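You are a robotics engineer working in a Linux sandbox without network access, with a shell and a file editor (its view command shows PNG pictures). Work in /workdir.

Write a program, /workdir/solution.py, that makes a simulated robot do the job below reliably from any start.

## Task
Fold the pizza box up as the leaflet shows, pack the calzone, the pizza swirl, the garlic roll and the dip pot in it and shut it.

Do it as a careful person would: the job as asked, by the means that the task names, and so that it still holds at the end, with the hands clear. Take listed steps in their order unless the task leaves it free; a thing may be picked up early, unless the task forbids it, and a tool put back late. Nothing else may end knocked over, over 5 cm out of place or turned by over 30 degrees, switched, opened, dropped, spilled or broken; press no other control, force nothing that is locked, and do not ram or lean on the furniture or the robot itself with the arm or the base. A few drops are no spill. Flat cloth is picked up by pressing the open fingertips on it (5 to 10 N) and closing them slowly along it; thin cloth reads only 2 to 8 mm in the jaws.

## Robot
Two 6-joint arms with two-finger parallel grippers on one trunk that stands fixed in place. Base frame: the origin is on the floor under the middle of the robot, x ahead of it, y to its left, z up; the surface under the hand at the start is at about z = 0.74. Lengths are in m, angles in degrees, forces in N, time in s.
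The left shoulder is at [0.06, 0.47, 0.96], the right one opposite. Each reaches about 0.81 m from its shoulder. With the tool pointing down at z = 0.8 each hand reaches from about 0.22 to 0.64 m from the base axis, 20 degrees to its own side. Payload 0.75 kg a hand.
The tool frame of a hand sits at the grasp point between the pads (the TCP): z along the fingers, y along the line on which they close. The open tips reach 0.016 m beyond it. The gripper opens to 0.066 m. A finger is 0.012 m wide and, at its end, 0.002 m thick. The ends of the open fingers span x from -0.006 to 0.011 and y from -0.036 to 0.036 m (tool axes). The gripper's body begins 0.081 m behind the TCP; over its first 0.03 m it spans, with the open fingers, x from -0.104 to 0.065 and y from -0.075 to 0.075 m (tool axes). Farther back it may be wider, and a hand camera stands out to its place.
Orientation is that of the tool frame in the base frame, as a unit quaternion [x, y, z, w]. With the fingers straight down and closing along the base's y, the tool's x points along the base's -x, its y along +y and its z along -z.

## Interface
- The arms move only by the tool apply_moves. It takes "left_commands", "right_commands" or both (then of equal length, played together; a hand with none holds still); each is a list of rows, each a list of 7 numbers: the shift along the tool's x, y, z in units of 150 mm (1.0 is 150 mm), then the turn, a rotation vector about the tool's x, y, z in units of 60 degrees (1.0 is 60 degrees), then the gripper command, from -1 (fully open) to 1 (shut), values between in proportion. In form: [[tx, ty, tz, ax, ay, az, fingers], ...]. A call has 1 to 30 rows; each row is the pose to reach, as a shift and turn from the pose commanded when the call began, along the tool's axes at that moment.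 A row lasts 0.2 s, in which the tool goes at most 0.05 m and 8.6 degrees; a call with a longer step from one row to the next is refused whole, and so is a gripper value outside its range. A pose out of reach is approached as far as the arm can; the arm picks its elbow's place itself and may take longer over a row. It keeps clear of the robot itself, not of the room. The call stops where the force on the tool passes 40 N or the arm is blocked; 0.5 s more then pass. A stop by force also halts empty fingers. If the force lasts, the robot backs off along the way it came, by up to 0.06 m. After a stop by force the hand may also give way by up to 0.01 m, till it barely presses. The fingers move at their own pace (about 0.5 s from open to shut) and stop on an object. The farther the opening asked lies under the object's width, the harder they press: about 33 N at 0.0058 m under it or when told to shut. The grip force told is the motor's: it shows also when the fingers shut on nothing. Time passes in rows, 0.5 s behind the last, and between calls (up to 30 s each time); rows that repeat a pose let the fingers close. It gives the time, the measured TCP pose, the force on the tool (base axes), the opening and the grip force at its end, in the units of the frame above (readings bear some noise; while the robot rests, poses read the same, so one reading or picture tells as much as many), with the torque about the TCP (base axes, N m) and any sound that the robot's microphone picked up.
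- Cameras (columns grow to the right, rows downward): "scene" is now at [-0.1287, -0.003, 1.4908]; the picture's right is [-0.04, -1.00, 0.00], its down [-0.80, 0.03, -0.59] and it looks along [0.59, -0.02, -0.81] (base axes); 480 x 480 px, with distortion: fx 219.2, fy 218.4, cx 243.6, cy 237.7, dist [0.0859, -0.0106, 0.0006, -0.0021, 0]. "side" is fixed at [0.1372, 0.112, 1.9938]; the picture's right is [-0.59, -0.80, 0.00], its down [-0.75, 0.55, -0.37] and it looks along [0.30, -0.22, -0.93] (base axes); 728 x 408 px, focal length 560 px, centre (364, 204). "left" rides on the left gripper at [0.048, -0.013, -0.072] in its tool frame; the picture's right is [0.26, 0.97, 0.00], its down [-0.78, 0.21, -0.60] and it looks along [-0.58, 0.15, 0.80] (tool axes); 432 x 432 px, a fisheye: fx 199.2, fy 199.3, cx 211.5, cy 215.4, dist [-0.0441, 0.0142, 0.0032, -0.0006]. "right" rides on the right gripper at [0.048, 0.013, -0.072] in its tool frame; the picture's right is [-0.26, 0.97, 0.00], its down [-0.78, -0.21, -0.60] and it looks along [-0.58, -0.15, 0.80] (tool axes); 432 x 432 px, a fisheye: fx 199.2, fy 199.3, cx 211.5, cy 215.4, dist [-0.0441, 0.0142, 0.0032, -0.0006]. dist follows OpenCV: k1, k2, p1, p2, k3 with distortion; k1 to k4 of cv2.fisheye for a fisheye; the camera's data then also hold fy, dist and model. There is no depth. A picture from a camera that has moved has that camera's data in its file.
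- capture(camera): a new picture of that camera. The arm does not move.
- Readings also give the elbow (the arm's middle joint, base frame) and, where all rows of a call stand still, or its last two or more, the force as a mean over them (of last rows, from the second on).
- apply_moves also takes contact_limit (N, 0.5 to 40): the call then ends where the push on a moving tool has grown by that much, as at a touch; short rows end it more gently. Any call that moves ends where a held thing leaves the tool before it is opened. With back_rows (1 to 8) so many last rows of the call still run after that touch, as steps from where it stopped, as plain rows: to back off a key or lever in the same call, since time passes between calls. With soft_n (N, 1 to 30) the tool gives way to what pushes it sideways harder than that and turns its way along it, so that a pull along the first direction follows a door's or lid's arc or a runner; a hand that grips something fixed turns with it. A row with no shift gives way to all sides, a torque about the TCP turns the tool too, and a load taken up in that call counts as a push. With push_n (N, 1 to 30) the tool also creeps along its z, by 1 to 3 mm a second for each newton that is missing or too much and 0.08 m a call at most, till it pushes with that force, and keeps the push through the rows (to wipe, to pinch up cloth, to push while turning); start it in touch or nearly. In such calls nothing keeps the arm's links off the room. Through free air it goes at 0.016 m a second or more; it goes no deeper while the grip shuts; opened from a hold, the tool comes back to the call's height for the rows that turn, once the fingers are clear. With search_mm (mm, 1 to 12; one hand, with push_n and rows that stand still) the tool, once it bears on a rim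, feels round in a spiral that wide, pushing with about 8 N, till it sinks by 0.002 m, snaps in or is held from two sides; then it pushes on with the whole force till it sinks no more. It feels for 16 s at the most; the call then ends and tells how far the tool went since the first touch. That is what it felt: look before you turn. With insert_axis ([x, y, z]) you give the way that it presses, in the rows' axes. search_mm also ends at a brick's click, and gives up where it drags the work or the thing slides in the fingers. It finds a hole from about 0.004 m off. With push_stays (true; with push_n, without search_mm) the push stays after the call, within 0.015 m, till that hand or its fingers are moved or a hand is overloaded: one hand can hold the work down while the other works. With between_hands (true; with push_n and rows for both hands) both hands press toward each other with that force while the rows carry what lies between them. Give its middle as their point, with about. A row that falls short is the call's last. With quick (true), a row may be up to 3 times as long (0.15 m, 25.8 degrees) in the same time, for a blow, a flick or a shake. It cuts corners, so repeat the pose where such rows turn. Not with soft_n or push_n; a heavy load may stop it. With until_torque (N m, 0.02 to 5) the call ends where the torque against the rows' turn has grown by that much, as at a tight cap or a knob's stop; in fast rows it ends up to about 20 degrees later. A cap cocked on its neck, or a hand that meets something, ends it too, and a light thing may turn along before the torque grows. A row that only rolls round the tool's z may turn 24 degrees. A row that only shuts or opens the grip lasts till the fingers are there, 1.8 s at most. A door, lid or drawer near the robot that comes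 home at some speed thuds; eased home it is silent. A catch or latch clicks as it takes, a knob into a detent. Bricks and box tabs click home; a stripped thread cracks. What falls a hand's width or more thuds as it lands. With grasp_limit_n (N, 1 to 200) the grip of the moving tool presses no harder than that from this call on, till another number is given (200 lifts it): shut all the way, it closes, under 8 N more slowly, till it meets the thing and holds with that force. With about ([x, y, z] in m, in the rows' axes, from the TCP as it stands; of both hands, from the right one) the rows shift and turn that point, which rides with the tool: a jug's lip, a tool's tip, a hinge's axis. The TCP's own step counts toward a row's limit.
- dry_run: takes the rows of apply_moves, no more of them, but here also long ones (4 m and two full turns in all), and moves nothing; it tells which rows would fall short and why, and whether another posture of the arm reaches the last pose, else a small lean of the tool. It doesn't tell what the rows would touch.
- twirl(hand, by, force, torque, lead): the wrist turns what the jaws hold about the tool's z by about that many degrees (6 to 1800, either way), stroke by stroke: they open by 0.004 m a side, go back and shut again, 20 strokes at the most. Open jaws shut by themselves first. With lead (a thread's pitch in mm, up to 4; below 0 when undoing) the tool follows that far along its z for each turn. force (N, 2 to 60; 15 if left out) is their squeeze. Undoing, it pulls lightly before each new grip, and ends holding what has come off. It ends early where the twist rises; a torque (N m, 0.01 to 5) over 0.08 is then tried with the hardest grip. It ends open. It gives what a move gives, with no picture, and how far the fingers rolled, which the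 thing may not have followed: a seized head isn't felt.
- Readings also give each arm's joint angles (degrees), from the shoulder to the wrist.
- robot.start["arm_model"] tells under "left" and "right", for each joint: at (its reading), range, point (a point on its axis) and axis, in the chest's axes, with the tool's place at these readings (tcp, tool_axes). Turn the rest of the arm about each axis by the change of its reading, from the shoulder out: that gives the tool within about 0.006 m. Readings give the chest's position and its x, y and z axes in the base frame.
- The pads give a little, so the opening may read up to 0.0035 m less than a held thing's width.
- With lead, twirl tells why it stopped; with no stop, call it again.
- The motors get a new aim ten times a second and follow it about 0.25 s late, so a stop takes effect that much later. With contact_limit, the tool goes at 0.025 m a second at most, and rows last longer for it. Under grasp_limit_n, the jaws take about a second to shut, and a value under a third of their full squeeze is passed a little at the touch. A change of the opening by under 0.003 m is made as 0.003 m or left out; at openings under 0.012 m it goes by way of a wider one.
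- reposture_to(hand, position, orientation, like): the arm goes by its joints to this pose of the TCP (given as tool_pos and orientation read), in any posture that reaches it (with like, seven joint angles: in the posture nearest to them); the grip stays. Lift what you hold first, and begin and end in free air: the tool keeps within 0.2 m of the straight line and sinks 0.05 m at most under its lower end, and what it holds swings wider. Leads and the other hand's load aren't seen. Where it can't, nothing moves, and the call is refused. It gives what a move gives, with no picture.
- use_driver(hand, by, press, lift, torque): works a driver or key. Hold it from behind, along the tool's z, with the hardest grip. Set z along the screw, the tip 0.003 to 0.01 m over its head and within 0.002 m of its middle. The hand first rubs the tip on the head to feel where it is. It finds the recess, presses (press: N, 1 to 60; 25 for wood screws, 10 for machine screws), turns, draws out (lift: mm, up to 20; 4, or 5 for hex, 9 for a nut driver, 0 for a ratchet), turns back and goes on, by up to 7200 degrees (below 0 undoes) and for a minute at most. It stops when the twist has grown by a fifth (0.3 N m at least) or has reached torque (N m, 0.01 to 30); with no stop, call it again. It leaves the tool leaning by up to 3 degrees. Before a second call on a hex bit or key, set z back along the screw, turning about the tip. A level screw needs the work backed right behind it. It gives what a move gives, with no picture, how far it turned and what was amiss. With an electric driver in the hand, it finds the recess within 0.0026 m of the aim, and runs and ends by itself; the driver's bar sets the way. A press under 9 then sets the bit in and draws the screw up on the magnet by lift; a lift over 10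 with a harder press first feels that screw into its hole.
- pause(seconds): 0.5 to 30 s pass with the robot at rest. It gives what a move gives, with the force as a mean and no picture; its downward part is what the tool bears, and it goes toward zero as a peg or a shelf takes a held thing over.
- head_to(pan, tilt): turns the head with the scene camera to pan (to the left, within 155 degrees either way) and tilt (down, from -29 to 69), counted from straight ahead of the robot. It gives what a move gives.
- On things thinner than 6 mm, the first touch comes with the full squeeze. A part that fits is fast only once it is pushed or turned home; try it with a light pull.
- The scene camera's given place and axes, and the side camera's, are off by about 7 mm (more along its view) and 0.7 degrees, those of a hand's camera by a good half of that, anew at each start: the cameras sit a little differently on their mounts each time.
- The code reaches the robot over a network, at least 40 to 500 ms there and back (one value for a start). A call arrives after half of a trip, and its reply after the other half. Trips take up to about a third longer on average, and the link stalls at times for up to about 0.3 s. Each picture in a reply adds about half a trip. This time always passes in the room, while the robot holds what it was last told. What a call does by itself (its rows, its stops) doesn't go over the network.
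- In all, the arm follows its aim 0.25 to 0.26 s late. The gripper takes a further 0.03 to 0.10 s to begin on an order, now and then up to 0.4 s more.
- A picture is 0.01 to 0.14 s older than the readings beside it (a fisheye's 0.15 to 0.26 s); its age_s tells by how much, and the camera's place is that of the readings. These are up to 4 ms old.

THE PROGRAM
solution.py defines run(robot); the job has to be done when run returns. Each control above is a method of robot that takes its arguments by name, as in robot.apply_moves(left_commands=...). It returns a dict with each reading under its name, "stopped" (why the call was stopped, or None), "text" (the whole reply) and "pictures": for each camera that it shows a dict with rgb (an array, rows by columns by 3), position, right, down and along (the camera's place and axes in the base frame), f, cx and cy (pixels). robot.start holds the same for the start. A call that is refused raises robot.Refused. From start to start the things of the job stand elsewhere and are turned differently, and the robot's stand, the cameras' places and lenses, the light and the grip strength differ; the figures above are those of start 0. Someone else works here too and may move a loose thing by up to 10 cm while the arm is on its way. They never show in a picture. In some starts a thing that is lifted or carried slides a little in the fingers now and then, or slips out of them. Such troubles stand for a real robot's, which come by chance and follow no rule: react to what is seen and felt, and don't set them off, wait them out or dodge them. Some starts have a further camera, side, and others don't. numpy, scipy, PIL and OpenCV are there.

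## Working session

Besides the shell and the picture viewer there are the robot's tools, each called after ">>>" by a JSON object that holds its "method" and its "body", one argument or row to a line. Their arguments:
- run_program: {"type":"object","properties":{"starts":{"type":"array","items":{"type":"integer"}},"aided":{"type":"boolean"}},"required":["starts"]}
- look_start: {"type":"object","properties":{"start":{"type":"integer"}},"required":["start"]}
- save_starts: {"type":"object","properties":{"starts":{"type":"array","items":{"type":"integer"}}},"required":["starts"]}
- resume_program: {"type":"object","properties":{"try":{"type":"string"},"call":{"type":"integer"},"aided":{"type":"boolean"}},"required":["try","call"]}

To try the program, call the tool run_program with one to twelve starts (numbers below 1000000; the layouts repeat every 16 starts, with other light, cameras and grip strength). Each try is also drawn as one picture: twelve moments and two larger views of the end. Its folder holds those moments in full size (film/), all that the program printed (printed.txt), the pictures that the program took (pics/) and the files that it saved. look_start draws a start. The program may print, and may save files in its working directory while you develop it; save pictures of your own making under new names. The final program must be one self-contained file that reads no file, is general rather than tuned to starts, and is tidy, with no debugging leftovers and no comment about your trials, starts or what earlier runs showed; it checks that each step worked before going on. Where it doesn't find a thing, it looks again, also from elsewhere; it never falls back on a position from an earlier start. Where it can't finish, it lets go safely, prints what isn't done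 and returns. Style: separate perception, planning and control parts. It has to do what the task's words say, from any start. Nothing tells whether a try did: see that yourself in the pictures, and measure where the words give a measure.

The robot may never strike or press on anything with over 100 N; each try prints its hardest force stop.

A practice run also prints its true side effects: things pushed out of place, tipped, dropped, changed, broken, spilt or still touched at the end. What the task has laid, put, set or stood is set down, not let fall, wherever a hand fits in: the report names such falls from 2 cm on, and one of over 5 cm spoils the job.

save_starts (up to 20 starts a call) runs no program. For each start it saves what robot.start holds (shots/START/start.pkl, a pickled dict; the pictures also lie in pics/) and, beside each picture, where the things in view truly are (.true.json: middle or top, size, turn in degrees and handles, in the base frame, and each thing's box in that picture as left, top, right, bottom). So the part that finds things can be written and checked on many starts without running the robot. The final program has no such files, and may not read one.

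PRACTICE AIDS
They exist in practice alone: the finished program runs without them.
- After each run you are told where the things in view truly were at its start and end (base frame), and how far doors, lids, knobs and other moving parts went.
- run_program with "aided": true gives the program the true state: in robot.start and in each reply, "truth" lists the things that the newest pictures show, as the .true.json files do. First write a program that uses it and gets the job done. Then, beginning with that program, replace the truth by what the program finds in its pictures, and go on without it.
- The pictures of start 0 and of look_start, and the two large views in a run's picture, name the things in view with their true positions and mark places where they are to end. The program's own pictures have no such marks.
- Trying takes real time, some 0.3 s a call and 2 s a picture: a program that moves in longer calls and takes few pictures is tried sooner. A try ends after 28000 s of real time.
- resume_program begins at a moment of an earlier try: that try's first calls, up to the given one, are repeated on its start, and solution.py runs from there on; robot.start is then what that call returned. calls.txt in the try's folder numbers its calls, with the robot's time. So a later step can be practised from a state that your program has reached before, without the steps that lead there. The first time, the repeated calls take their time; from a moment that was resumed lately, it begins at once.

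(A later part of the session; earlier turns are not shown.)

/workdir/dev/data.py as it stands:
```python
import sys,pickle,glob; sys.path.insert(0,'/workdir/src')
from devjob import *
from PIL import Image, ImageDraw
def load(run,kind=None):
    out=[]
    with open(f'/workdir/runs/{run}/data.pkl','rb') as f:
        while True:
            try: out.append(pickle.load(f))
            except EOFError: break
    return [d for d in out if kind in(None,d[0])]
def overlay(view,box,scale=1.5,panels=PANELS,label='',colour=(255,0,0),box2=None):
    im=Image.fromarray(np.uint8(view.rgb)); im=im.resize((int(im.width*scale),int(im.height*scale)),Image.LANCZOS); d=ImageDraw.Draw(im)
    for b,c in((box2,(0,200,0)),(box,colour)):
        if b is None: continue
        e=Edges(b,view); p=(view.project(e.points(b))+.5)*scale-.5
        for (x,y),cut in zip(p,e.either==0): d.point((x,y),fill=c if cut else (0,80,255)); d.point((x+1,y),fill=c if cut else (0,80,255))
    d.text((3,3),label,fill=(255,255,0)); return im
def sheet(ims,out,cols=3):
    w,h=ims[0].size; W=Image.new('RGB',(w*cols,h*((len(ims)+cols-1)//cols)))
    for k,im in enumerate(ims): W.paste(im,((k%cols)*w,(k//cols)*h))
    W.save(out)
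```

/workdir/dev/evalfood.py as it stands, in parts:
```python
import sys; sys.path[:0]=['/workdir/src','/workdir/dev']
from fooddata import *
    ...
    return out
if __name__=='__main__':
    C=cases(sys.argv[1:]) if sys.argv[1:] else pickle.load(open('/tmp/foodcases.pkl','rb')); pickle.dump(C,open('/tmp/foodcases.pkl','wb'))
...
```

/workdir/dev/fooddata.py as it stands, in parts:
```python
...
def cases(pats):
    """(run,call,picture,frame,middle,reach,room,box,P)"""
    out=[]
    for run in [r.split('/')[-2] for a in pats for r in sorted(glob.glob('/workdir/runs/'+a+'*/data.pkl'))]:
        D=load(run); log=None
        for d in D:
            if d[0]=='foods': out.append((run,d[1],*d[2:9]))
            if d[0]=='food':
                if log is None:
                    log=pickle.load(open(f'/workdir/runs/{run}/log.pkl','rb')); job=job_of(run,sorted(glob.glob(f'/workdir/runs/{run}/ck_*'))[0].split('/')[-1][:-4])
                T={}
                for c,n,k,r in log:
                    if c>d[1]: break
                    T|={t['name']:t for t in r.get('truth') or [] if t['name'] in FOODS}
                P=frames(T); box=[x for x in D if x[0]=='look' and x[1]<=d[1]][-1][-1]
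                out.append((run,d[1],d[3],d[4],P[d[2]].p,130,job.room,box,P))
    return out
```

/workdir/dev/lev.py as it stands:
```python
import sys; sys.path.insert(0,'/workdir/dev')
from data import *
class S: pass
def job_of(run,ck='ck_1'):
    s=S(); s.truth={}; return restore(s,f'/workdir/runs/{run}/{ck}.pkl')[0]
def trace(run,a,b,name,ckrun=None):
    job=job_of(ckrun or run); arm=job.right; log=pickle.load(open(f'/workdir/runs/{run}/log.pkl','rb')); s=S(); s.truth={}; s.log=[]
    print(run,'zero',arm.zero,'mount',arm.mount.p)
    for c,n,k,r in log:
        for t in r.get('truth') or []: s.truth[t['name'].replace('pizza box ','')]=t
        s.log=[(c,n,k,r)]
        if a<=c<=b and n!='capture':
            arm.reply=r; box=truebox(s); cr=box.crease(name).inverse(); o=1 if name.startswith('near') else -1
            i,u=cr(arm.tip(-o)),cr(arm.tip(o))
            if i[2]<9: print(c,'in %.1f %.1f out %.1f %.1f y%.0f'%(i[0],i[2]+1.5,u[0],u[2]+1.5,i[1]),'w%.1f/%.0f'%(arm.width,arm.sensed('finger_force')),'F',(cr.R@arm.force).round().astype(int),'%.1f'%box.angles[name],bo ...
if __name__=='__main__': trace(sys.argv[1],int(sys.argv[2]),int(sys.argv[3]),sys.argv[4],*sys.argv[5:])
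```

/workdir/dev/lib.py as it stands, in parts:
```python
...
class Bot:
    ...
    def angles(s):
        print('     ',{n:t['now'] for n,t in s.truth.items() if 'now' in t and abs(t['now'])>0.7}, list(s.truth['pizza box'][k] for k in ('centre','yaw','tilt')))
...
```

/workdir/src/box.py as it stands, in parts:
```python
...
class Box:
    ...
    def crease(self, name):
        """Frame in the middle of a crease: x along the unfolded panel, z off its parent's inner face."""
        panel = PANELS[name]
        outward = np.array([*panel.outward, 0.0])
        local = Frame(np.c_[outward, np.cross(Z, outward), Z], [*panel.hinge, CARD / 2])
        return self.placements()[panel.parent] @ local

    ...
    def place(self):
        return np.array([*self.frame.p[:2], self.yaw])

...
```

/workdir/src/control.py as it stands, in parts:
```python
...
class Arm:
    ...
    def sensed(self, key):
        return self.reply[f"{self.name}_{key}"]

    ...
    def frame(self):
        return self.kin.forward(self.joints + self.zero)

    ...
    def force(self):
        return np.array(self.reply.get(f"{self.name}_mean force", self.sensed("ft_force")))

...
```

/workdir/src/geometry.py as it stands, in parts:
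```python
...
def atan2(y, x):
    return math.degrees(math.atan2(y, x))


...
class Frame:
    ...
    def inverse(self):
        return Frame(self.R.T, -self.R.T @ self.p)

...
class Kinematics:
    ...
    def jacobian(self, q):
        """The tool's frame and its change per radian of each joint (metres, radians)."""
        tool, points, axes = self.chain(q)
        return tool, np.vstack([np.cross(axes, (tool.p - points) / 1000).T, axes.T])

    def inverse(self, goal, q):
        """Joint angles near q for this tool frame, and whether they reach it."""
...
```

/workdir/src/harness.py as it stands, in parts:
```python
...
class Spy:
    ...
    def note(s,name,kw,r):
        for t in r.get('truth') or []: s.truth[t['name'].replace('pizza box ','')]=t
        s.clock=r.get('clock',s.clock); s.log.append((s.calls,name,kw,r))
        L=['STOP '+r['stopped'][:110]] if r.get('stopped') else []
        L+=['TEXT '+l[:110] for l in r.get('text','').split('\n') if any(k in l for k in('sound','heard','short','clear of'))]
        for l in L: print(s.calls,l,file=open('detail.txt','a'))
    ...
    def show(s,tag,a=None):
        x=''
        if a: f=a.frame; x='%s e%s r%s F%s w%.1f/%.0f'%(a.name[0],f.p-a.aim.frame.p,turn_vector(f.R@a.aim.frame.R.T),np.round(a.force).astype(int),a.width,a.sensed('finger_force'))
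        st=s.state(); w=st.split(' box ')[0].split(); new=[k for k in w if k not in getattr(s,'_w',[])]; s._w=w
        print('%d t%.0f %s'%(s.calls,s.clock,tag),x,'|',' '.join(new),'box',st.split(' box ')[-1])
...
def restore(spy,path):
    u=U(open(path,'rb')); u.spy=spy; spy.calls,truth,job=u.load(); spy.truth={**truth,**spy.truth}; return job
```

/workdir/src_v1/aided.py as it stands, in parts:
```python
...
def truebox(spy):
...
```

```bash
cd /workdir; python dev/lev.py 066_start0 72 131 'far side'; python dev/lev.py 066_start14 100 130 'far side'; python dev/lev.py 061_start29 68 105 'far side'
```

```text
066_start0 zero [-0.1  0.3 -0.2 -0.5  0.5  0.6] mount [-2.5 -1.   5.3]
76 in -14.5 8.8 out 51.4 5.7 y-3 w66.0/0 F [-9 -3  3] 0.0 [ 423. -202.   10.]
77 in -14.9 8.6 out 51.0 5.4 y-6 w66.0/0 F [-9 -4  1] 0.0 [ 423. -202.   10.]
78 in -13.9 9.4 out 52.0 6.4 y-3 w66.0/0 F [-6 -3  2] 0.0 [ 423. -202.   10.]
79 in -14.8 1.5 out 50.6 -1.6 y-3 w65.5/0 F [-7 -3 20] 0.0 [ 424. -202.   10.]
80 in -14.8 1.5 out 47.1 -1.5 y-2 w62.0/9 F [ 1 -3 25] 0.0 [ 426. -202.    9.]
81 in -13.9 1.3 out 47.6 1.3 y-3 w61.5/10 F [13  3 14] 3.6 [ 425. -202.    9.]
82 in -14.1 1.6 out 47.3 4.3 y-3 w61.5/10 F [15  4 24] 7.0 [ 425. -202.    9.]
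83 in -14.5 1.7 out 46.3 6.9 y-3 w61.0/15 F [18  4 22] 10.0 [ 425. -202.   10.]
84 in -14.0 1.7 out 46.5 9.4 y-3 w61.0/16 F [19  5 22] 12.9 [ 422. -202.    9.]
85 in -14.7 1.6 out 45.2 11.2 y-3 w60.7/15 F [18  5 22] 15.3 [ 420. -202.    9.]
86 in -14.3 1.7 out 45.1 13.3 y-3 w60.5/16 F [18  3 22] 18.0 [ 418. -202.    8.]
87 in -13.9 1.6 out 44.7 15.4 y-3 w60.2/16 F [13  1 23] 20.7 [ 416. -202.    8.]
88 in -13.9 1.9 out 43.6 18.0 y-2 w59.7/17 F [19  4 24] 23.7 [ 415. -202.    7.]
89 in -14.4 2.0 out 42.3 20.3 y-3 w59.5/16 F [17  3 23] 26.6 [ 414. -201.    7.]
90 in -13.7 2.1 out 41.7 22.4 y-3 w59.0/17 F [14  3 24] 29.5 [ 412. -200.    6.]
91 in -9.3 2.3 out 41.5 23.4 y-2 w55.0/16 F [17  4 24] 30.8 [ 408. -201.    6.]
92 in -6.9 2.1 out 40.8 24.4 y-2 w52.7/9 F [17  5 22] 31.8 [ 405. -201.    6.]
93 in -7.6 2.1 out 40.1 24.4 y-2 w52.7/8 F [16  5 22] 31.8 [ 405. -201.    6.]
94 in -1.5 5.2 out 46.1 27.7 y-1 w52.7/0 F [-7 -4  4] 13.4 [ 403. -201.    6.]
109 in -16.3 8.4 out 49.7 6.2 y-1 w66.0/0 F [3 3 2] 13.4 [ 403. -201.    6.]
110 in -15.7 8.4 out 50.3 6.5 y-4 w66.0/0 F [ 9  3 -4] 13.4 [ 403. -201.    6.]
111 in -16.0 1.4 out 49.9 -0.2 y-4 w66.0/0 F [ 0  0 22] 13.4 [ 403. -201.    6.]
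112 in -15.7 1.5 out 46.0 -0.4 y-4 w61.7/10 F [ 4 -1 27] 13.8 [ 403. -201.    6.]
113 in -16.0 1.8 out 45.5 1.7 y-4 w61.5/9 F [11  2 12] 16.3 [ 403. -201.    6.]
114 in -16.2 1.7 out 44.7 5.8 y-4 w61.0/10 F [14  3 20] 22.0 [ 403. -201.    6.]
115 in -16.4 1.8 out 43.6 9.4 y-4 w60.5/14 F [18  5 23] 26.6 [ 402. -200.    5.]
116 in -16.5 1.8 out 42.2 12.8 y-5 w59.7/16 F [18  4 25] 31.5 [ 399. -198.    4.]
117 in -10.9 2.0 out 42.0 15.1 y-3 w54.5/14 F [15  4 22] 34.7 [ 393. -198.    3.]
118 in -5.8 2.2 out 41.3 16.9 y-3 w49.3/16 F [19  5 25] 36.9 [ 386. -198.    3.]
119 in 0.1 2.4 out 40.8 18.4 y-3 w43.7/16 F [14  2 23] 38.8 [ 379. -197.    1.]
120 in 1.0 2.5 out 40.2 21.2 y-2 w43.5/16 F [16  6 25] 43.0 [ 377. -197.    1.]
121 in 0.5 2.4 out 39.7 21.2 y-3 w43.5/16 F [14  5 26] 43.0 [ 377. -196.    1.]
122 in 9.9 9.5 out 49.3 28.8 y0 w44.0/0 F [-3 -2 -1] 20.8 [ 373. -198.    2.]
066_start14 zero [-0.3  0.4 -0.3 -1.7  1.6  0.2] mount [-3.1  3.8 -5.5]
106 in -9.5 8.9 out 56.3 5.8 y-5 w65.9/0 F [0 1 3] 0.8 [437. -91. -40.]
107 in -9.7 1.2 out 56.2 -1.2 y-6 w65.9/1 F [-3 -8 22] 0.8 [437. -91. -40.]
108 in -9.8 1.3 out 52.0 -1.6 y-6 w61.9/10 F [ 5 -3 24] 0.2 [437. -91. -40.]
109 in -9.7 1.6 out 52.2 1.8 y-6 w61.9/9 F [ 8  7 14] 4.2 [437. -91. -40.]
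110 in -9.8 1.7 out 51.8 4.8 y-6 w61.6/9 F [ 8 11 23] 7.7 [437. -91. -40.]
111 in -10.0 1.6 out 51.4 6.4 y-6 w61.6/16 F [11 13 23] 9.7 [437. -91. -40.]
112 in -10.2 1.2 out 50.6 7.7 y-6 w61.2/16 F [11 15 22] 11.7 [437. -89. -41.]
113 in -9.5 1.3 out 51.2 9.0 y-7 w61.2/16 F [11 14 24] 13.2 [436. -86. -42.]
114 in -10.1 1.6 out 50.0 10.7 y-7 w60.8/15 F [11 11 24] 14.9 [436. -85. -43.]
115 in -9.5 1.7 out 50.4 12.2 y-6 w60.8/16 F [12 11 26] 16.7 [435. -82. -44.]
116 in -9.2 1.6 out 50.1 13.6 y-6 w60.5/15 F [11 11 24] 18.6 [434. -79. -45.]
117 in -9.4 1.9 out 49.6 15.5 y-6 w60.5/16 F [11 12 23] 20.6 [434. -77. -46.]
118 in -9.5 1.8 out 48.6 17.2 y-6 w60.1/16 F [11 13 26] 22.9 [433. -75. -47.]
119 in -9.5 1.7 out 47.3 19.0 y-6 w59.4/15 F [10  7 30] 24.8 [431. -73. -47.]
120 in -8.7 1.8 out 46.4 22.0 y-5 w58.7/16 F [ 9 -1 31] 29.0 [430. -73. -48.]
121 in -8.2 1.7 out 46.8 22.1 y-6 w58.7/16 F [ 9  0 31] 29.1 [430. -72. -47.]
122 in 2.1 5.3 out 55.2 30.4 y-5 w59.0/0 F [-1  0 -4] 11.3 [431. -72. -47.]
123 in 5.0 9.4 out 68.9 23.9 y-7 w65.9/0 F [-1 -4  0] 11.3 [431. -72. -47.]
061_start29 zero [ 1.   0.1  0.2 -2.6 -0.5  1.4] mount [-1.8 -1.   5.2]
77 in -14.3 6.5 out 51.6 3.3 y-1 w66.0/0 F [0 0 3] 0.0 [ 322. -173.   -5.]
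78 in -14.0 8.1 out 51.9 4.8 y-3 w66.0/0 F [-1 -2 -7] 0.0 [ 322. -173.   -5.]
79 in -13.9 9.7 out 52.0 6.7 y-0 w66.0/0 F [ 1  1 -5] 0.0 [ 322. -173.   -5.]
80 in -13.1 1.7 out 52.7 -1.2 y1 w65.9/0 F [-7 -5 20] 0.0 [ 322. -173.   -5.]
81 in -13.0 1.7 out 47.1 -1.2 y1 w60.2/10 F [ 0 -5 25] 0.1 [ 325. -173.   -6.]
82 in -13.3 1.7 out 46.7 2.1 y1 w60.0/10 F [11  5 13] 4.1 [ 325. -173.   -6.]
83 in -12.9 1.6 out 46.9 4.2 y1 w59.9/10 F [11  5 15] 6.8 [ 324. -173.   -6.]
84 in -14.0 1.9 out 45.6 6.6 y1 w59.8/10 F [11  5 16] 9.3 [ 323. -173.   -6.]
85 in -13.5 1.8 out 45.6 8.9 y1 w59.5/10 F [ 9  2 18] 12.0 [ 322. -172.   -6.]
86 in -13.1 2.0 out 45.5 10.9 y1 w59.3/9 F [11  3 20] 14.5 [ 321. -172.   -7.]
87 in -13.5 2.0 out 44.7 13.0 y1 w59.2/10 F [12  4 21] 16.9 [ 321. -171.   -7.]
88 in -13.6 2.2 out 43.7 15.4 y1 w58.9/10 F [ 9  2 20] 19.4 [ 320. -170.   -8.]
89 in -13.2 2.3 out 43.4 17.7 y1 w58.6/10 F [13  4 22] 22.1 [ 319. -169.   -8.]
90 in -13.0 2.3 out 32.9 16.4 y0 w48.0/0 F [ 9  3 20] 5.5 [ 319. -169.   -8.]
91 in -13.2 2.4 out 32.5 16.3 y0 w47.8/0 F [ 9  3 21] 5.5 [ 319. -169.   -8.]
92 in -6.2 5.9 out 38.1 20.2 y2 w46.6/0 F [-1  0 -4] 5.5 [ 318. -170.   -8.]
```

```bash
cd /workdir; cat > dev/lev.py <<'E'
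import sys; sys.path.insert(0,'/workdir/dev')
from data import *
class S: pass
def job_of(run,ck='ck_1'):
    s=S(); s.truth={}; return restore(s,f'/workdir/runs/{run}/{ck}.pkl')[0]
def wls(arm,point):
    tool,J=arm.kin.jacobian(arm.joints+arm.zero); tau=J.T@np.r_[arm.sensed('ft_force'),arm.sensed('torque')]
    r=(point-tool.p)/1000; A=J[:3].T+J[3:].T@np.array([[0,-r[2],r[1]],[r[2],0,-r[0]],[-r[1],r[0],0]])
    w=1/np.array([.3,3.8,1.9,.15,.25,.3]); F=np.linalg.lstsq(A*w[:,None],tau*w,rcond=None)[0]; return F,tau-A@F
def trace(run,a,b,name,ckrun=None):
    job=job_of(ckrun or run); arm=job.right; log=pickle.load(open(f'/workdir/runs/{run}/log.pkl','rb')); s=S(); s.truth={}; s.log=[]
    for c,n,k,r in log:
        for t in r.get('truth') or []: s.truth[t['name'].replace('pizza box ','')]=t
        s.log=[(c,n,k,r)]
        if a<=c<=b and n!='capture':
            arm.reply=r; box=truebox(s); cr=box.crease(name).inverse(); o=1 if name.startswith('near') else -1
            i,u=cr(arm.tip(-o)),cr(arm.tip(o)); F,res=wls(arm,arm.tip(-o)); z=cr.R@arm.frame.R[:,2]
            if i[2]<5: print(c,'in %.0f,%.0f,%.1f l%.0f'%(i[0],i[1],i[2]+1.5,atan2(z[0],-z[2])),'w%.1f/%.0f'%(arm.width,arm.sensed('finger_force')),'F',*(cr.R@arm.force).round().astype(int),'W',*(cr.R@F).round().astype(int),'a%.0f'%box.angles[name],*box.place.round().astype(int))
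if __name__=='__main__': trace(sys.argv[1],int(sys.argv[2]),int(sys.argv[3]),sys.argv[4],*sys.argv[5:])
E
python dev/lev.py 066_start0 72 131 'far side'; python dev/lev.py 066_start14 100 130 'far side';  python dev/lev.py 066_start0 269 330 'near side'; sed -n 24,60p runs/066_start0/detail.txt | cut -c1-120 | grep -v "look 1"
```

```text
79 in -15,-3,1.5 l-3 w65.5/0 F -7 -3 20 W -3 -2 18 a0 424 -202 10
80 in -15,-2,1.5 l-3 w62.0/9 F 1 -3 25 W 6 -1 20 a0 426 -202 9
81 in -14,-3,1.3 l-0 w61.5/10 F 13 3 14 W 11 3 15 a4 425 -202 9
82 in -14,-3,1.6 l3 w61.5/10 F 15 4 24 W 13 4 24 a7 425 -202 9
83 in -14,-3,1.7 l5 w61.0/15 F 18 4 22 W 16 4 23 a10 425 -202 10
84 in -14,-3,1.7 l7 w61.0/16 F 19 5 22 W 16 4 23 a13 422 -202 9
85 in -15,-3,1.6 l9 w60.7/15 F 18 5 22 W 15 4 24 a15 420 -202 9
86 in -14,-3,1.7 l11 w60.5/16 F 18 3 22 W 15 2 24 a18 418 -202 8
87 in -14,-3,1.6 l13 w60.2/16 F 13 1 23 W 12 1 24 a21 416 -202 8
88 in -14,-2,1.9 l16 w59.7/17 F 19 4 24 W 16 3 28 a24 415 -202 7
89 in -14,-3,2.0 l18 w59.5/16 F 17 3 23 W 15 2 27 a27 414 -201 7
90 in -14,-3,2.1 l20 w59.0/17 F 14 3 24 W 12 1 29 a30 412 -200 6
91 in -9,-2,2.3 l23 w55.0/16 F 17 4 24 W 16 3 27 a31 408 -201 6
92 in -7,-2,2.1 l25 w52.7/9 F 17 5 22 W 12 3 30 a32 405 -201 6
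93 in -8,-2,2.1 l25 w52.7/8 F 16 5 22 W 12 3 30 a32 405 -201 6
94 in -1,-1,5.2 l25 w52.7/0 F -7 -4 4 W -5 -3 0 a13 403 -201 6
111 in -16,-4,1.4 l-1 w66.0/0 F 0 0 22 W -8 -4 24 a13 403 -201 6
112 in -16,-4,1.5 l-2 w61.7/10 F 4 -1 27 W 4 -1 25 a14 403 -201 6
113 in -16,-4,1.8 l-0 w61.5/9 F 11 2 12 W 10 2 11 a16 403 -201 6
114 in -16,-4,1.7 l4 w61.0/10 F 14 3 20 W 13 2 19 a22 403 -201 6
115 in -16,-4,1.8 l7 w60.5/14 F 18 5 23 W 16 3 24 a27 402 -200 5
116 in -16,-5,1.8 l11 w59.7/16 F 18 4 25 W 15 3 27 a32 399 -198 4
117 in -11,-3,2.0 l14 w54.5/14 F 15 4 22 W 13 2 24 a35 393 -198 3
118 in -6,-3,2.2 l17 w49.3/16 F 19 5 25 W 15 3 30 a37 386 -198 3
119 in 0,-3,2.4 l21 w43.7/16 F 14 2 23 W 12 1 27 a39 379 -197 1
120 in 1,-2,2.5 l26 w43.5/16 F 16 6 25 W 11 3 36 a43 377 -197 1
121 in 1,-3,2.4 l26 w43.5/16 F 14 5 26 W 9 2 37 a43 377 -196 1
107 in -10,-6,1.2 l-2 w65.9/1 F -3 -8 22 W -2 -7 26 a1 437 -91 -40
108 in -10,-6,1.3 l-3 w61.9/10 F 5 -3 24 W 5 -4 14 a0 437 -91 -40
109 in -10,-6,1.6 l0 w61.9/9 F 8 7 14 W 7 6 13 a4 437 -91 -40
110 in -10,-6,1.7 l3 w61.6/9 F 8 11 23 W 7 9 21 a8 437 -91 -40
111 in -10,-6,1.6 l4 w61.6/16 F 11 13 23 W 9 11 19 a10 437 -91 -40
112 in -10,-6,1.2 l6 w61.2/16 F 11 15 22 W 10 12 20 a12 437 -89 -41
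113 in -10,-7,1.3 l7 w61.2/16 F 11 14 24 W 10 11 23 a13 436 -86 -42
114 in -10,-7,1.6 l9 w60.8/15 F 11 11 24 W 10 9 25 a15 436 -85 -43
115 in -10,-6,1.7 l10 w60.8/16 F 12 11 26 W 11 9 28 a17 435 -82 -44
116 in -9,-6,1.6 l11 w60.5/15 F 11 11 24 W 10 9 26 a19 434 -79 -45
117 in -9,-6,1.9 l13 w60.5/16 F 11 12 23 W 10 9 26 a21 434 -77 -46
118 in -10,-6,1.8 l15 w60.1/16 F 11 13 26 W 10 11 30 a23 433 -75 -47
119 in -10,-6,1.7 l17 w59.4/15 F 10 7 30 W 10 5 31 a25 431 -73 -47
120 in -9,-5,1.8 l20 w58.7/16 F 9 -1 31 W 9 -1 28 a29 430 -73 -48
121 in -8,-6,1.7 l20 w58.7/16 F 9 0 31 W 9 -1 29 a29 430 -72 -47
122 in 2,-5,5.3 l25 w59.0/0 F -1 0 -4 W -1 -1 -7 a11 431 -72 -47
276 in -13,4,1.8 l-2 w65.5/0 F 0 1 21 W 2 4 23 a0 461 -216 -4
277 in -13,4,1.7 l-2 w62.5/8 F 4 -1 27 W 6 0 19 a0 459 -216 -4
278 in -13,3,2.0 l0 w59.7/9 F 9 3 24 W 9 3 27 a4 459 -216 -4
279 in -13,3,1.9 l3 w59.5/16 F 10 3 25 W 9 3 26 a6 459 -216 -4
280 in -13,5,1.7 l5 w59.2/17 F 12 4 25 W 11 4 24 a9 459 -215 -4
281 in -13,4,1.9 l7 w59.0/16 F 13 4 25 W 12 3 23 a12 460 -215 -3
282 in -13,4,2.1 l10 w58.7/16 F 14 4 24 W 12 3 23 a16 461 -214 -3
283 in -13,4,1.8 l12 w58.7/16 F 15 6 24 W 13 5 22 a18 462 -214 -2
284 in -12,4,2.0 l14 w58.5/16 F 15 5 24 W 13 4 22 a21 464 -213 -2
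285 in -12,5,2.1 l16 w58.0/16 F 15 4 25 W 13 3 24 a24 465 -213 -2
286 in -12,5,2.0 l18 w57.8/16 F 16 3 25 W 14 2 22 a26 466 -212 -2
287 in -9,4,2.3 l21 w54.5/14 F 11 1 24 W 11 2 21 a28 469 -213 -2
288 in -9,5,2.0 l23 w54.2/14 F 15 4 25 W 13 3 22 a30 472 -212 -1
289 in -9,5,2.4 l25 w54.0/12 F 16 2 23 W 15 2 19 a32 473 -212 -1
290 in -9,4,2.3 l25 w54.0/12 F 14 2 24 W 13 1 19 a32 473 -212 -1
291 in -9,4,3.0 l25 w61.7/0 F -6 -5 -5 W -7 -5 -3 a14 477 -212 -1
309 in -13,2,1.7 l-1 w66.0/0 F -1 -1 19 W -1 -1 25 a14 477 -212 -1
310 in -13,3,1.8 l-1 w58.5/9 F 1 -2 24 W 1 -3 24 a14 476 -212 -1
311 in -13,3,1.9 l0 w58.5/9 F 9 1 26 W 8 1 23 a16 476 -212 -1
312 in -13,3,1.9 l4 w58.0/16 F 10 1 25 W 10 1 20 a21 476 -212 -1
313 in -13,2,1.8 l8 w56.8/16 F 12 3 24 W 11 3 24 a25 477 -211 0
314 in -13,2,1.9 l11 w56.3/16 F 15 5 26 W 14 4 26 a30 478 -210 0
315 in -12,1,2.0 l15 w55.5/16 F 14 3 24 W 13 2 24 a35 480 -210 1
316 in -7,2,2.4 l19 w50.3/13 F 14 1 24 W 13 1 22 a38 484 -209 1
317 in 0,2,2.2 l22 w44.0/16 F 15 3 25 W 13 2 22 a38 492 -208 2
318 in 1,2,2.7 l25 w42.8/16 F 12 1 25 W 10 0 21 a41 504 -212 1
319 in 2,2,2.7 l25 w42.8/16 F 11 1 25 W 9 1 22 a41 505 -212 1
320 in 7,-1,5.2 l25 w42.8/1 F -10 -5 -4 W -10 -4 -3 a20 503 -211 2
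291 STOP stopped in row 1 (right hand): the force on the tool passed its limit at 40 N (the readings are from after the
299 t651 look 2 at [ 477.  -212.    -1.3] moved [16.8  6.3  2.8] err [-1.7 -1.9 -0.2] nS 14(+3) 
328 t710 look 2 at [ 503.  -211.     1.5] moved [27.6  2.4  2.9] err [-2.1 -1.7 -0.4] nS 19(+2) 
357 t768 look 2 at [ 526.  -207.     3.1] moved [24.5  6.1  2.1] err [-1.6 -3.2 -0.4] nS 24(+7) 
373 STOP stopped in row 2 (right hand): the force on the tool passed its limit at 40 N (the readings are from after the
382 t818 look 2 at [ 544.  -206.     3.1] moved [19.1  4.2  0.4] err [-1.6 -3.  -0.4] nS 23(+2) 
407 t870 look 2 at [ 568.  -208.     0.9] moved [25.2  0.1 -1.8] err [-2.4 -3.  -0.3] nS 26(+7) 
407 t870 station Lever [ 565.6 -211.     0.6] -> [ 514. -220.   -2.]
407 t870 FAIL fold up the near side the right arm has no clear way to [ 672. -213.  859.] ['fold_up', 'prise', 'approach
410 t880 station Lever [ 565.6 -211.     0.6] -> [ 514. -220.   -2.]
410 t880 FAIL fold up the near side the right arm has no clear way to [ 672. -213.  859.] ['fold_up', 'prise', 'approach
410 t880 station Lever [ 565.6 -211.     0.6] -> [ 514. -220.   -2.]
410 t880 FAIL fold up the near side the right arm has no clear way to [ 672. -213.  859.] ['fold_up', 'prise', 'approach
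```

```bash
cd /workdir; ls; wc -l src/*.py dev/*.py; ls runs | tail -20
```

```text
dev
pics
runs
shots
solution.py
src
src_old
src_v1
start0
    13 src/aided.py
   111 src/box.py
    79 src/calib.py
   236 src/control.py
    58 src/devjob.py
     9 src/exp.py
   116 src/food.py
   140 src/geometry.py
    39 src/harness.py
   634 src/job.py
   549 src/plans.py
   108 src/room.py
   297 src/vision.py
    40 dev/camlib.py
    21 dev/data.py
    22 dev/evalfood.py
    37 dev/evaltrack.py
    50 dev/flatfit.py
    22 dev/fooddata.py
    34 dev/kin.py
    38 dev/lagdata.py
    19 dev/lev.py
   105 dev/lib.py
    57 dev/lib0.py
    19 dev/log.py
    51 dev/model.py
    19 dev/mont.py
    15 dev/showfood.py
     7 dev/showtrack.py
  2945 total
063_start19
064_start0
065_start32
065_start33
065_start34
065_start37
065_start38
065_start40
065_start42
065_start45
065_start46
065_start47
066_start0
066_start10
066_start13
066_start14
066_start2
066_start4
066_start5
066_start8
```

```bash
cd /workdir; cat src/geometry.py src/box.py
```

```text
import math
import re
from contextlib import suppress
from dataclasses import dataclass, field, replace
from functools import partial
from itertools import product

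import cv2
import numpy as np
from scipy.ndimage import maximum_filter
from scipy.spatial import cKDTree
from scipy.spatial.transform import Rotation

# ---------------------------------------------------------------------------
# Geometry. Lengths are in millimetres, angles in degrees, forces in newtons.
# ---------------------------------------------------------------------------

X, Y, Z = np.eye(3)
TABLE = 740.0


class Failure(Exception):
    """A step that could not be completed."""


def sin(angle):
    return math.sin(math.radians(angle))


def cos(angle):
    return math.cos(math.radians(angle))


def atan2(y, x):
    return math.degrees(math.atan2(y, x))


def norm(vector):
    return float(np.linalg.norm(vector))


def unit(vector):
    return np.asarray(vector, float) / norm(vector)


def turn(vector):
    """Rotation matrix of a rotation vector."""
    angle = math.sqrt(vector[0] ** 2 + vector[1] ** 2 + vector[2] ** 2)
    if angle < 1e-12:
        return np.eye(3)
    x, y, z = vector[0] / angle, vector[1] / angle, vector[2] / angle
    cross = np.array([[0, -z, y], [z, 0, -x], [-y, x, 0]])
    return np.eye(3) + sin(angle) * cross + (1 - cos(angle)) * cross @ cross


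def turn_vector(matrix):
    return Rotation.from_matrix(matrix).as_rotvec(degrees=True)


class Frame:
    """A rigid placement: axes as the columns of R, origin p."""

    def __init__(self, R=None, p=None):
        self.R = np.eye(3) if R is None else np.asarray(R, float)
        self.p = np.zeros(3) if p is None else np.asarray(p, float)

    def __matmul__(self, other):
        return Frame(self.R @ other.R, self.R @ other.p + self.p)

    def __call__(self, points):
        return np.asarray(points, float) @ self.R.T + self.p

    def inverse(self):
        return Frame(self.R.T, -self.R.T @ self.p)

    def shifted(self, shift):
        return Frame(self.R, self.p + shift)

    @property
    def yaw(self):
        return atan2(self.R[1, 0], self.R[0, 0])

    @staticmethod
    def about(point, vector):
        R = turn(vector)
        return Frame(R, point - R @ point)


UPPER_ARM, FOREARM, WRIST = 306.0, 300.0, 200.0


def link_slopes(away):
    """The slopes in radians of the upper arm and the forearm, for wrists at these offsets from the shoulder."""
    distance = np.linalg.norm(away, axis=-1)
    return [np.arcsin(away[..., 2] / distance)
            + sign * np.arccos(np.clip((distance ** 2 + own ** 2 - other ** 2) / (2 * own * distance), -1, 1))
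            for sign, own, other in ((1, UPPER_ARM, FOREARM), (-1, FOREARM, UPPER_ARM))]


class Kinematics:
    """Forward and inverse kinematics of one arm."""

    JOINTS = [0, 1, 3, 4, 5, 6]

    def __init__(self, model, chest):
        self.at = np.array(model["at"])[self.JOINTS]
        self.limits = np.array(model["range"])[self.JOINTS]
        self.points = chest(1000 * np.array(model["point"])[self.JOINTS])
        self.axes = np.array([unit(a) for a in np.array(model["axis"])[self.JOINTS]]) @ chest.R.T
        axes = Rotation.from_matrix(np.array(model["tool_axes"]).T).as_matrix()
        self.tool = chest @ Frame(axes, 1000 * np.array(model["tcp"]))

    def chain(self, q):
        """The tool's frame, and each joint's place and axis."""
        frame, points, axes = Frame(), [], []
        for point, axis, angle in zip(self.points, self.axes, q - self.at):
            points.append(frame(point))
            axes.append(frame.R @ axis)
            frame = frame @ Frame.about(point, axis * angle)
        return frame @ self.tool, np.array(points), np.array(axes)

    def forward(self, q):
        return self.chain(q)[0]

    def jacobian(self, q):
        """The tool's frame and its change per radian of each joint (metres, radians)."""
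        tool, points, axes = self.chain(q)
        return tool, np.vstack([np.cross(axes, (tool.p - points) / 1000).T, axes.T])

    def inverse(self, goal, q):
        """Joint angles near q for this tool frame, and whether they reach it."""
        for _ in range(40):
            tool, J = self.jacobian(q)
            error = np.r_[(goal.p - tool.p) / 1000, np.radians(turn_vector(goal.R @ tool.R.T))]
            if norm(error) < 2e-6:
                break
            step = np.linalg.solve(J.T @ J + 1e-6 * np.eye(6), J.T @ error)
            step *= min(1, 0.3 / np.abs(step).max())
            q = np.clip(q + np.degrees(step), *self.limits.T)
        return q, norm(error) < 5e-4
from geometry import *

# ---------------------------------------------------------------------------
# The box. Its frame has its origin on the table under the middle of the base,
# x towards the far side wall and y towards the front wall.
# ---------------------------------------------------------------------------

CARD = 3.0
CURL = ("wall top", "inner wall")


def mirrored(outline):
    return [(-x, y) for x, y in outline][::-1]


def symmetric(half):
    return half + mirrored(half)


@dataclass
class Panel:
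    """A panel of the flat blank: where it hinges, which way and how far it extends, its outline."""

    parent: str | None
    hinge: tuple
    outward: tuple
    length: float
    outline: list


def blank_panels():
    side = [(91.5, -93), (139.6, -93), (139.6, 93), (91.5, 93)]
    front_ear = [(94.3, 93), (138.2, 93), (138.2, 133), (128, 152), (94.3, 152)]
    back_ear = [(94.3, -147), (128, -147), (138.2, -129), (138.2, -93), (94.3, -93)]
    wing = [(86.2, -321), (126, -306), (126, -193), (120, -178), (112, -166), (103, -156.5), (94, -151), (86.2, -149)]
    inner = [(87.5, 151.3), (87, 198.5), (67, 198.5), (66, 201.2), (35, 201.2), (34, 198.5)]
    panels = {
        "base": Panel(None, (0, 0), (1, 0), 0, symmetric([(91.5, -96.5), (91.5, 96.5)])),
        "front wall": Panel("base", (0, 96.5), (0, 1), 48.2, symmetric([(92.5, 96.5), (92.5, 144.7)])),
        "wall top": Panel("front wall", (0, 144.7), (0, 1), 6.6, symmetric([(89, 144.7), (89, 151.3)])),
        "inner wall": Panel("wall top", (0, 151.3), (0, 1), 47.2, symmetric(inner)),
        "back wall": Panel("base", (0, -96.5), (0, -1), 47.5, symmetric([(91.5, -144), (91.5, -96.5)])),
        "lid": Panel("back wall", (0, -144), (0, -1), 184, symmetric([(86.2, -328), (86.2, -144)])),
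        "flap": Panel("lid", (0, -328), (0, -1), 39, symmetric([(69, -367), (81, -328)])),
    }
    for end, s, shape in (("far", 1, list), ("near", -1, mirrored)):
        panels[f"{end} side"] = Panel("base", (s * 91.5, 0), (s, 0), 48.1, shape(side))
        panels[f"{end} front ear"] = Panel(f"{end} side", (s * 116, 93), (0, 1), 59, shape(front_ear))
        panels[f"{end} back ear"] = Panel(f"{end} side", (s * 116, -93), (0, -1), 54, shape(back_ear))
        panels[f"{end} wing"] = Panel("lid", (s * 86.2, -250), (s, 0), 39.8, shape(wing))
    return panels


PANELS = blank_panels()


@dataclass
class Box:
    """Where the box is and how far each crease is folded; `unsure` holds the span of each angle that has to be seen again."""

    frame: Frame
    angles: dict = field(default_factory=lambda: {name: 0.0 for name in PANELS if name != "base"})
    unsure: dict = field(default_factory=dict)

    def placements(self):
        """For each panel, the frame that carries points of the flat blank to their present places."""
        frames = {"base": self.frame}
        for name, panel in PANELS.items():
            if panel.parent:
                axis = np.array([panel.outward[1], -panel.outward[0], 0.0])
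                frames[name] = frames[panel.parent] @ Frame.about(np.array([*panel.hinge, CARD / 2]), axis * self.angles[name])
        return frames

    def crease(self, name):
        """Frame in the middle of a crease: x along the unfolded panel, z off its parent's inner face."""
        panel = PANELS[name]
        outward = np.array([*panel.outward, 0.0])
        local = Frame(np.c_[outward, np.cross(Z, outward), Z], [*panel.hinge, CARD / 2])
        return self.placements()[panel.parent] @ local

    def folded(self, **angles):
        """The box with these angles known; the curl is that of the wall top and the inner wall alike."""
        angles = {name.replace("_", " "): angle for name, angle in angles.items()}
        angles |= dict.fromkeys(CURL, angles.pop("curl")) if "curl" in angles else {}
        settled = set(angles) | ({"curl"} if CURL[0] in angles else set())
        return Box(self.frame, self.angles | angles, {name: span for name, span in self.unsure.items() if name not in settled})

    def loosened(self, spans):
        return replace(self, unsure=self.unsure | spans)

    def angle(self, name):
        return np.mean([self.angles[part] for part in CURL]) if name == "curl" else self.angles[name]

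    def known(self):
        """The panels that hang on no unsure crease."""
        names = ["base"]
        for name, panel in PANELS.items():
            if panel.parent in names and ("curl" if name in CURL else name) not in self.unsure:
                names.append(name)
        return names

    @property
    def yaw(self):
        return self.frame.yaw

    @property
    def place(self):
        return np.array([*self.frame.p[:2], self.yaw])

    def at(self, place):
        return replace(self, frame=Frame(turn(Z * place[2]), [*place[:2], TABLE]))
```

```bash
cd /workdir; cat src/control.py
```

```text
from plans import *

# ---------------------------------------------------------------------------
# Control: the arms
# ---------------------------------------------------------------------------

JOINT_STIFFNESS = np.array([58, 345, 295, 13, 48, 10.0])
JOINT_FRICTION = np.array([0.25, 0.15, 0.37, 0.3, 0.22, 0.3])


class Arm:
    """One arm, in true coordinates.

    `zero` holds the calibrated errors of the joint readings. Commands lead the wanted joint angles
    by the friction lag of each joint and by the give that the wanted wrench causes.
    """

    def __init__(self, robot, name):
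        self.robot, self.name, self.reply = robot, name, robot.start
        chest = Frame(np.array(robot.start["chest axes"]).T, 1000 * np.array(robot.start["chest position"]))
        self.kin = Kinematics(robot.start["arm_model"][name], Frame(p=chest.p))
        self.shoulder = self.kin.points[1]
        self.zero, self.mount = np.zeros(6), Frame()
        self.seat = self.reading.inverse() @ stated_frame(robot.start["pictures"][name])
        self.sag = np.array([0, -0.35, 0, 0, 0, 0])
        self.engaged, self.adrift, self.clicks = False, False, 0
        self.restart(self.width)

    def restart(self, width, commanded=None):
        """Go on from the measured pose, which after a stop is also the commanded one."""
        self.commanded = commanded or self.reading
        self.wanted = self.joints
        self.lead = np.zeros(6)
        self.aim = Aim(self.frame, width)

    def calibrate(self, zero, mount):
        self.zero, self.mount = zero, mount
        self.aim = replace(self.aim, frame=self.kin.forward(self.wanted + zero))

    def call(self, control, **arguments):
        self.reply = getattr(self.robot, control)(**arguments)
        self.clicks += str(self.reply.get("heard")).count("click")

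    def sensed(self, key):
        return self.reply[f"{self.name}_{key}"]

    @property
    def reading(self):
        return Frame(Rotation.from_quat(self.sensed("orientation")).as_matrix(),
                     1000 * np.array(self.sensed("tool_pos")))

    @property
    def joints(self):
        return self.kin.inverse(self.reading, np.array(self.sensed("joint angles"))[Kinematics.JOINTS])[0]

    @property
    def frame(self):
        return self.kin.forward(self.joints + self.zero)

    @property
    def width(self):
        return 1000 * self.sensed("grip_width")

    @property
    def force(self):
        return np.array(self.reply.get(f"{self.name}_mean force", self.sensed("ft_force")))

    @property
    def load(self):
        """For each joint, its load relative to the usual one; only the shoulder's varies much."""
        tool, points, _ = self.kin.chain(self.wanted)
        levers = np.hypot(*(np.array([points[2], points[4], tool.p]) - self.shoulder)[:, :2].T)
        return np.array([1, levers @ [0.75, 0.85, 0.4] / 610, 1, 1, 1, 1])

    @property
    def lag(self):
        """How far each joint stays behind its command when falling and when rising."""
        load = self.load
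        return self.sag * load + np.outer([-1, 1], JOINT_FRICTION + [0, 0.48 * load[1], 0, 0, 0, 0])

    def tip(self, side=0):
        return self.frame(fingertip(side, self.width))

    def solve(self, path, q=None):
        """The aims and joint readings along a path, closer where a joint turns fast; None if the arm cannot follow."""
        q = (self.wanted if q is None else q) + self.zero
        aims, angles, ahead = [replace(self.aim, frame=self.kin.forward(q))], [], path[::-1]
        while ahead:
            following, reached = self.kin.inverse(ahead[-1].frame, q)
            if reached and np.abs(following - q).max() < 20:
                q = following
                aims.append(ahead.pop())
                angles.append(q - self.zero)
                continue
            between = aims[-1].way_to(ahead[-1], 0.5, 0.15)
            if len(between) < 2:
                return None
            ahead.append(between[len(between) // 2 - 1])
        return aims[1:], angles

    def posture(self, frame):
        """The joint readings for a tool frame with the elbow up and the wrist bent down, or None."""
        away = frame(-WRIST * Z) - self.shoulder
        upper, forearm = np.degrees(link_slopes(away))
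        q = np.array([atan2(away[1], away[0]) * self.kin.axes[0][2], 78.8 - upper, 11.2 + upper - forearm, 0, 0, 0])
        pitch = np.cross(self.kin.forward(q).R[:, 2], frame.R[:, 2])
        for joint, column, wanted in ((3, 1, pitch), (4, 2, frame.R[:, 2]), (5, 1, frame.R[:, 1])):
            tool, _, axes = self.kin.chain(q)
            q[joint] = atan2(np.cross(tool.R[:, column], wanted) @ axes[joint], tool.R[:, column] @ wanted)
        q, reached = self.kin.inverse(frame, q)
        return q - self.zero if reached else None

    def flight(self, aim, start):
        """The aims and joint readings on a way joint by joint, no lower or farther ahead than its ends; None if out of reach."""
        goal, first = self.posture(aim.frame), self.kin.forward(start + self.zero)
        if goal is None:
            return None
        shares = np.linspace(0, 1, 2 + int(max(np.abs(goal - start).max() / 7, norm(aim.frame.p - first.p) / 40)))[1:]
        angles = [start + (goal - start) * s for s in shares]
        for i, q in enumerate(angles):
            frame = self.kin.forward(q + self.zero)
            shift = (X * min(0, max(aim.frame.p[0], first.p[0]) + 20 - frame.p[0])
                     + Z * max(0, min(aim.frame.p[2], first.p[2]) - frame.p[2]))
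            if norm(shift) > 5:
                angles[i] = self.kin.inverse(frame.shifted(shift), q + self.zero)[0] - self.zero
        return [Aim(self.kin.forward(q + self.zero), aim.width) for q in angles], angles

    def fly(self, aim):
        flight = self.flight(aim, self.wanted)
        if flight is None:
            raise Failure(f"the {self.name} arm cannot reach {np.round(aim.frame.p)}")
        self.play(*flight, 0)

    def move(self, *aims, step=25, swing=6, hold=1, **options):
        """Go through the aims on straight lines."""
        path = []
        for aim in aims:
            path += (path[-1] if path else self.aim).way_to(aim, step, swing)
        way = self.solve(path)
        if way is None:
            raise Failure(f"the {self.name} arm cannot reach {np.round(aims[-1].frame.p)}")
        self.play(*way, hold, **options)

    def reach(self, *aims, **options):
        """Move to a point in free air and get there exactly."""
        self.move(*aims, **options)
        self.learn()
        self.settle()

    def grip(self, width, rows=4, **options):
        self.move(replace(self.aim, width=width), hold=rows, **options)

    def wait(self, seconds):
        self.call("pause", seconds=seconds)

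    def play(self, path, angles, hold, **options):
        rows, self.travel = [], np.zeros(6)
        for aim, q in zip(path, angles):
            change, self.wanted = q - self.wanted, q
            self.travel = np.where(change * self.travel < 0, 0, self.travel) + change
            lag = np.where(change < 0, *self.lag)
            self.lead = self.lead + np.clip(np.abs(change) / 0.15, 0, 1) * (lag - self.lead)
            rows.append(self.row(aim))
        self.aim = path[-1]
        self.send(rows + rows[-1:] * hold, **options)

    def row(self, aim):
        give = np.degrees(self.kin.jacobian(self.wanted + self.zero)[1].T @ aim.wrench / JOINT_STIFFNESS)
        return Aim(self.kin.forward(self.wanted + self.lead + give), aim.width)

    def send(self, rows, **options):
        """Play commands. A stop for a thing that left the fingers is passed over: holds are checked by the opening."""
        stops = 0
        while rows:
            steps = []
            for row in rows:
                steps += (steps[-1] if steps else Aim(self.commanded, row.width)).way_to(row, 48, 8.3)
            batch, rows, back = steps[:30], steps[30:], self.commanded.inverse()
            commands = [[*(back @ row.frame).p / 150, *turn_vector((back @ row.frame).R) / 60,
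                         float(np.clip(1 - 2 * row.width / OPEN, -1, 1))] for row in batch]
            self.call("apply_moves", **{f"{self.name}_commands": commands}, **options)
            self.commanded, stop = batch[-1].frame, self.reply["stopped"] or ""
            slip = re.search(r"row (\d+).*held thing left", stop)
            short = re.search(r"as far as the arm can: row (\d+)", self.reply["text"])
            if slip and stops < 4:
                self.commanded, rows, stops = self.reading, batch[min(int(slip[1]), len(batch)) - 1:] + rows, stops + 1
            elif stop:
                self.restart(batch[-1].width)
                raise Failure(f"the {self.name} arm {stop}")
            elif short:
                self.commanded, self.adrift = batch[min(int(short[1]), len(batch)) - 1].frame, True
                if norm(self.commanded.p - (batch + rows)[-1].frame.p) > 8:
                    self.restart(batch[-1].width, self.commanded)
                    raise Failure(f"the {self.name} arm fell short")
                return

    def realign(self):
        """After a row that fell short, make the robot's commanded pose the one that is kept here."""
        if self.adrift:
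            with suppress(self.robot.Refused):
                self.call("reposture_to", hand=self.name, position=list(self.commanded.p / 1000),
                          orientation=list(Rotation.from_matrix(self.commanded.R).as_quat()), like=list(self.sensed("joint angles")))
                self.adrift = False

    def learn(self):
        """Learn the joints' sag from a move through free air."""
        surprise = self.lead + self.wanted - self.joints - np.where(self.travel < 0, *self.lag)
        self.sag += 0.4 * surprise / self.load * ((np.abs(self.travel) > 0.3) & (np.abs(surprise) < 2))
        self.travel = np.zeros(6)

    def settle(self, tries=2, tolerance=0.8):
        """Nudge the joints that fell short."""
        for _ in range(tries):
            frame = self.frame
            if norm(frame.p - self.aim.frame.p) < tolerance and norm(turn_vector(frame.R @ self.aim.frame.R.T)) < 0.4:
                break
            short = self.wanted - self.joints
            lead = self.lead + short
            lead = np.where(short > 0, np.maximum(lead, self.lag[1]), np.minimum(lead, self.lag[0]))
            self.lead = self.lead + np.clip(np.abs(short) / 0.15, 0, 1) * (lead - self.lead)
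            self.send([self.row(self.aim)] * 2)

    def rest(self):
        """Take the lead out of the command, so that the arm does not creep on while it stands."""
        self.lead = self.lag.mean(0)
        self.send([self.row(self.aim)])

    def shoot(self):
        """A picture from the hand's camera, taken at rest."""
        self.wait(0.5)
        picture = self.robot.capture(camera=self.name)["pictures"][self.name]
        return Shot(picture, self.kin, self.kin.inverse(stated_frame(picture) @ self.seat.inverse(), self.joints)[0], self.seat)

    def view(self):
        shot = self.shoot()
        return View(shot.picture, shot.frame(self.zero, self.mount))
```

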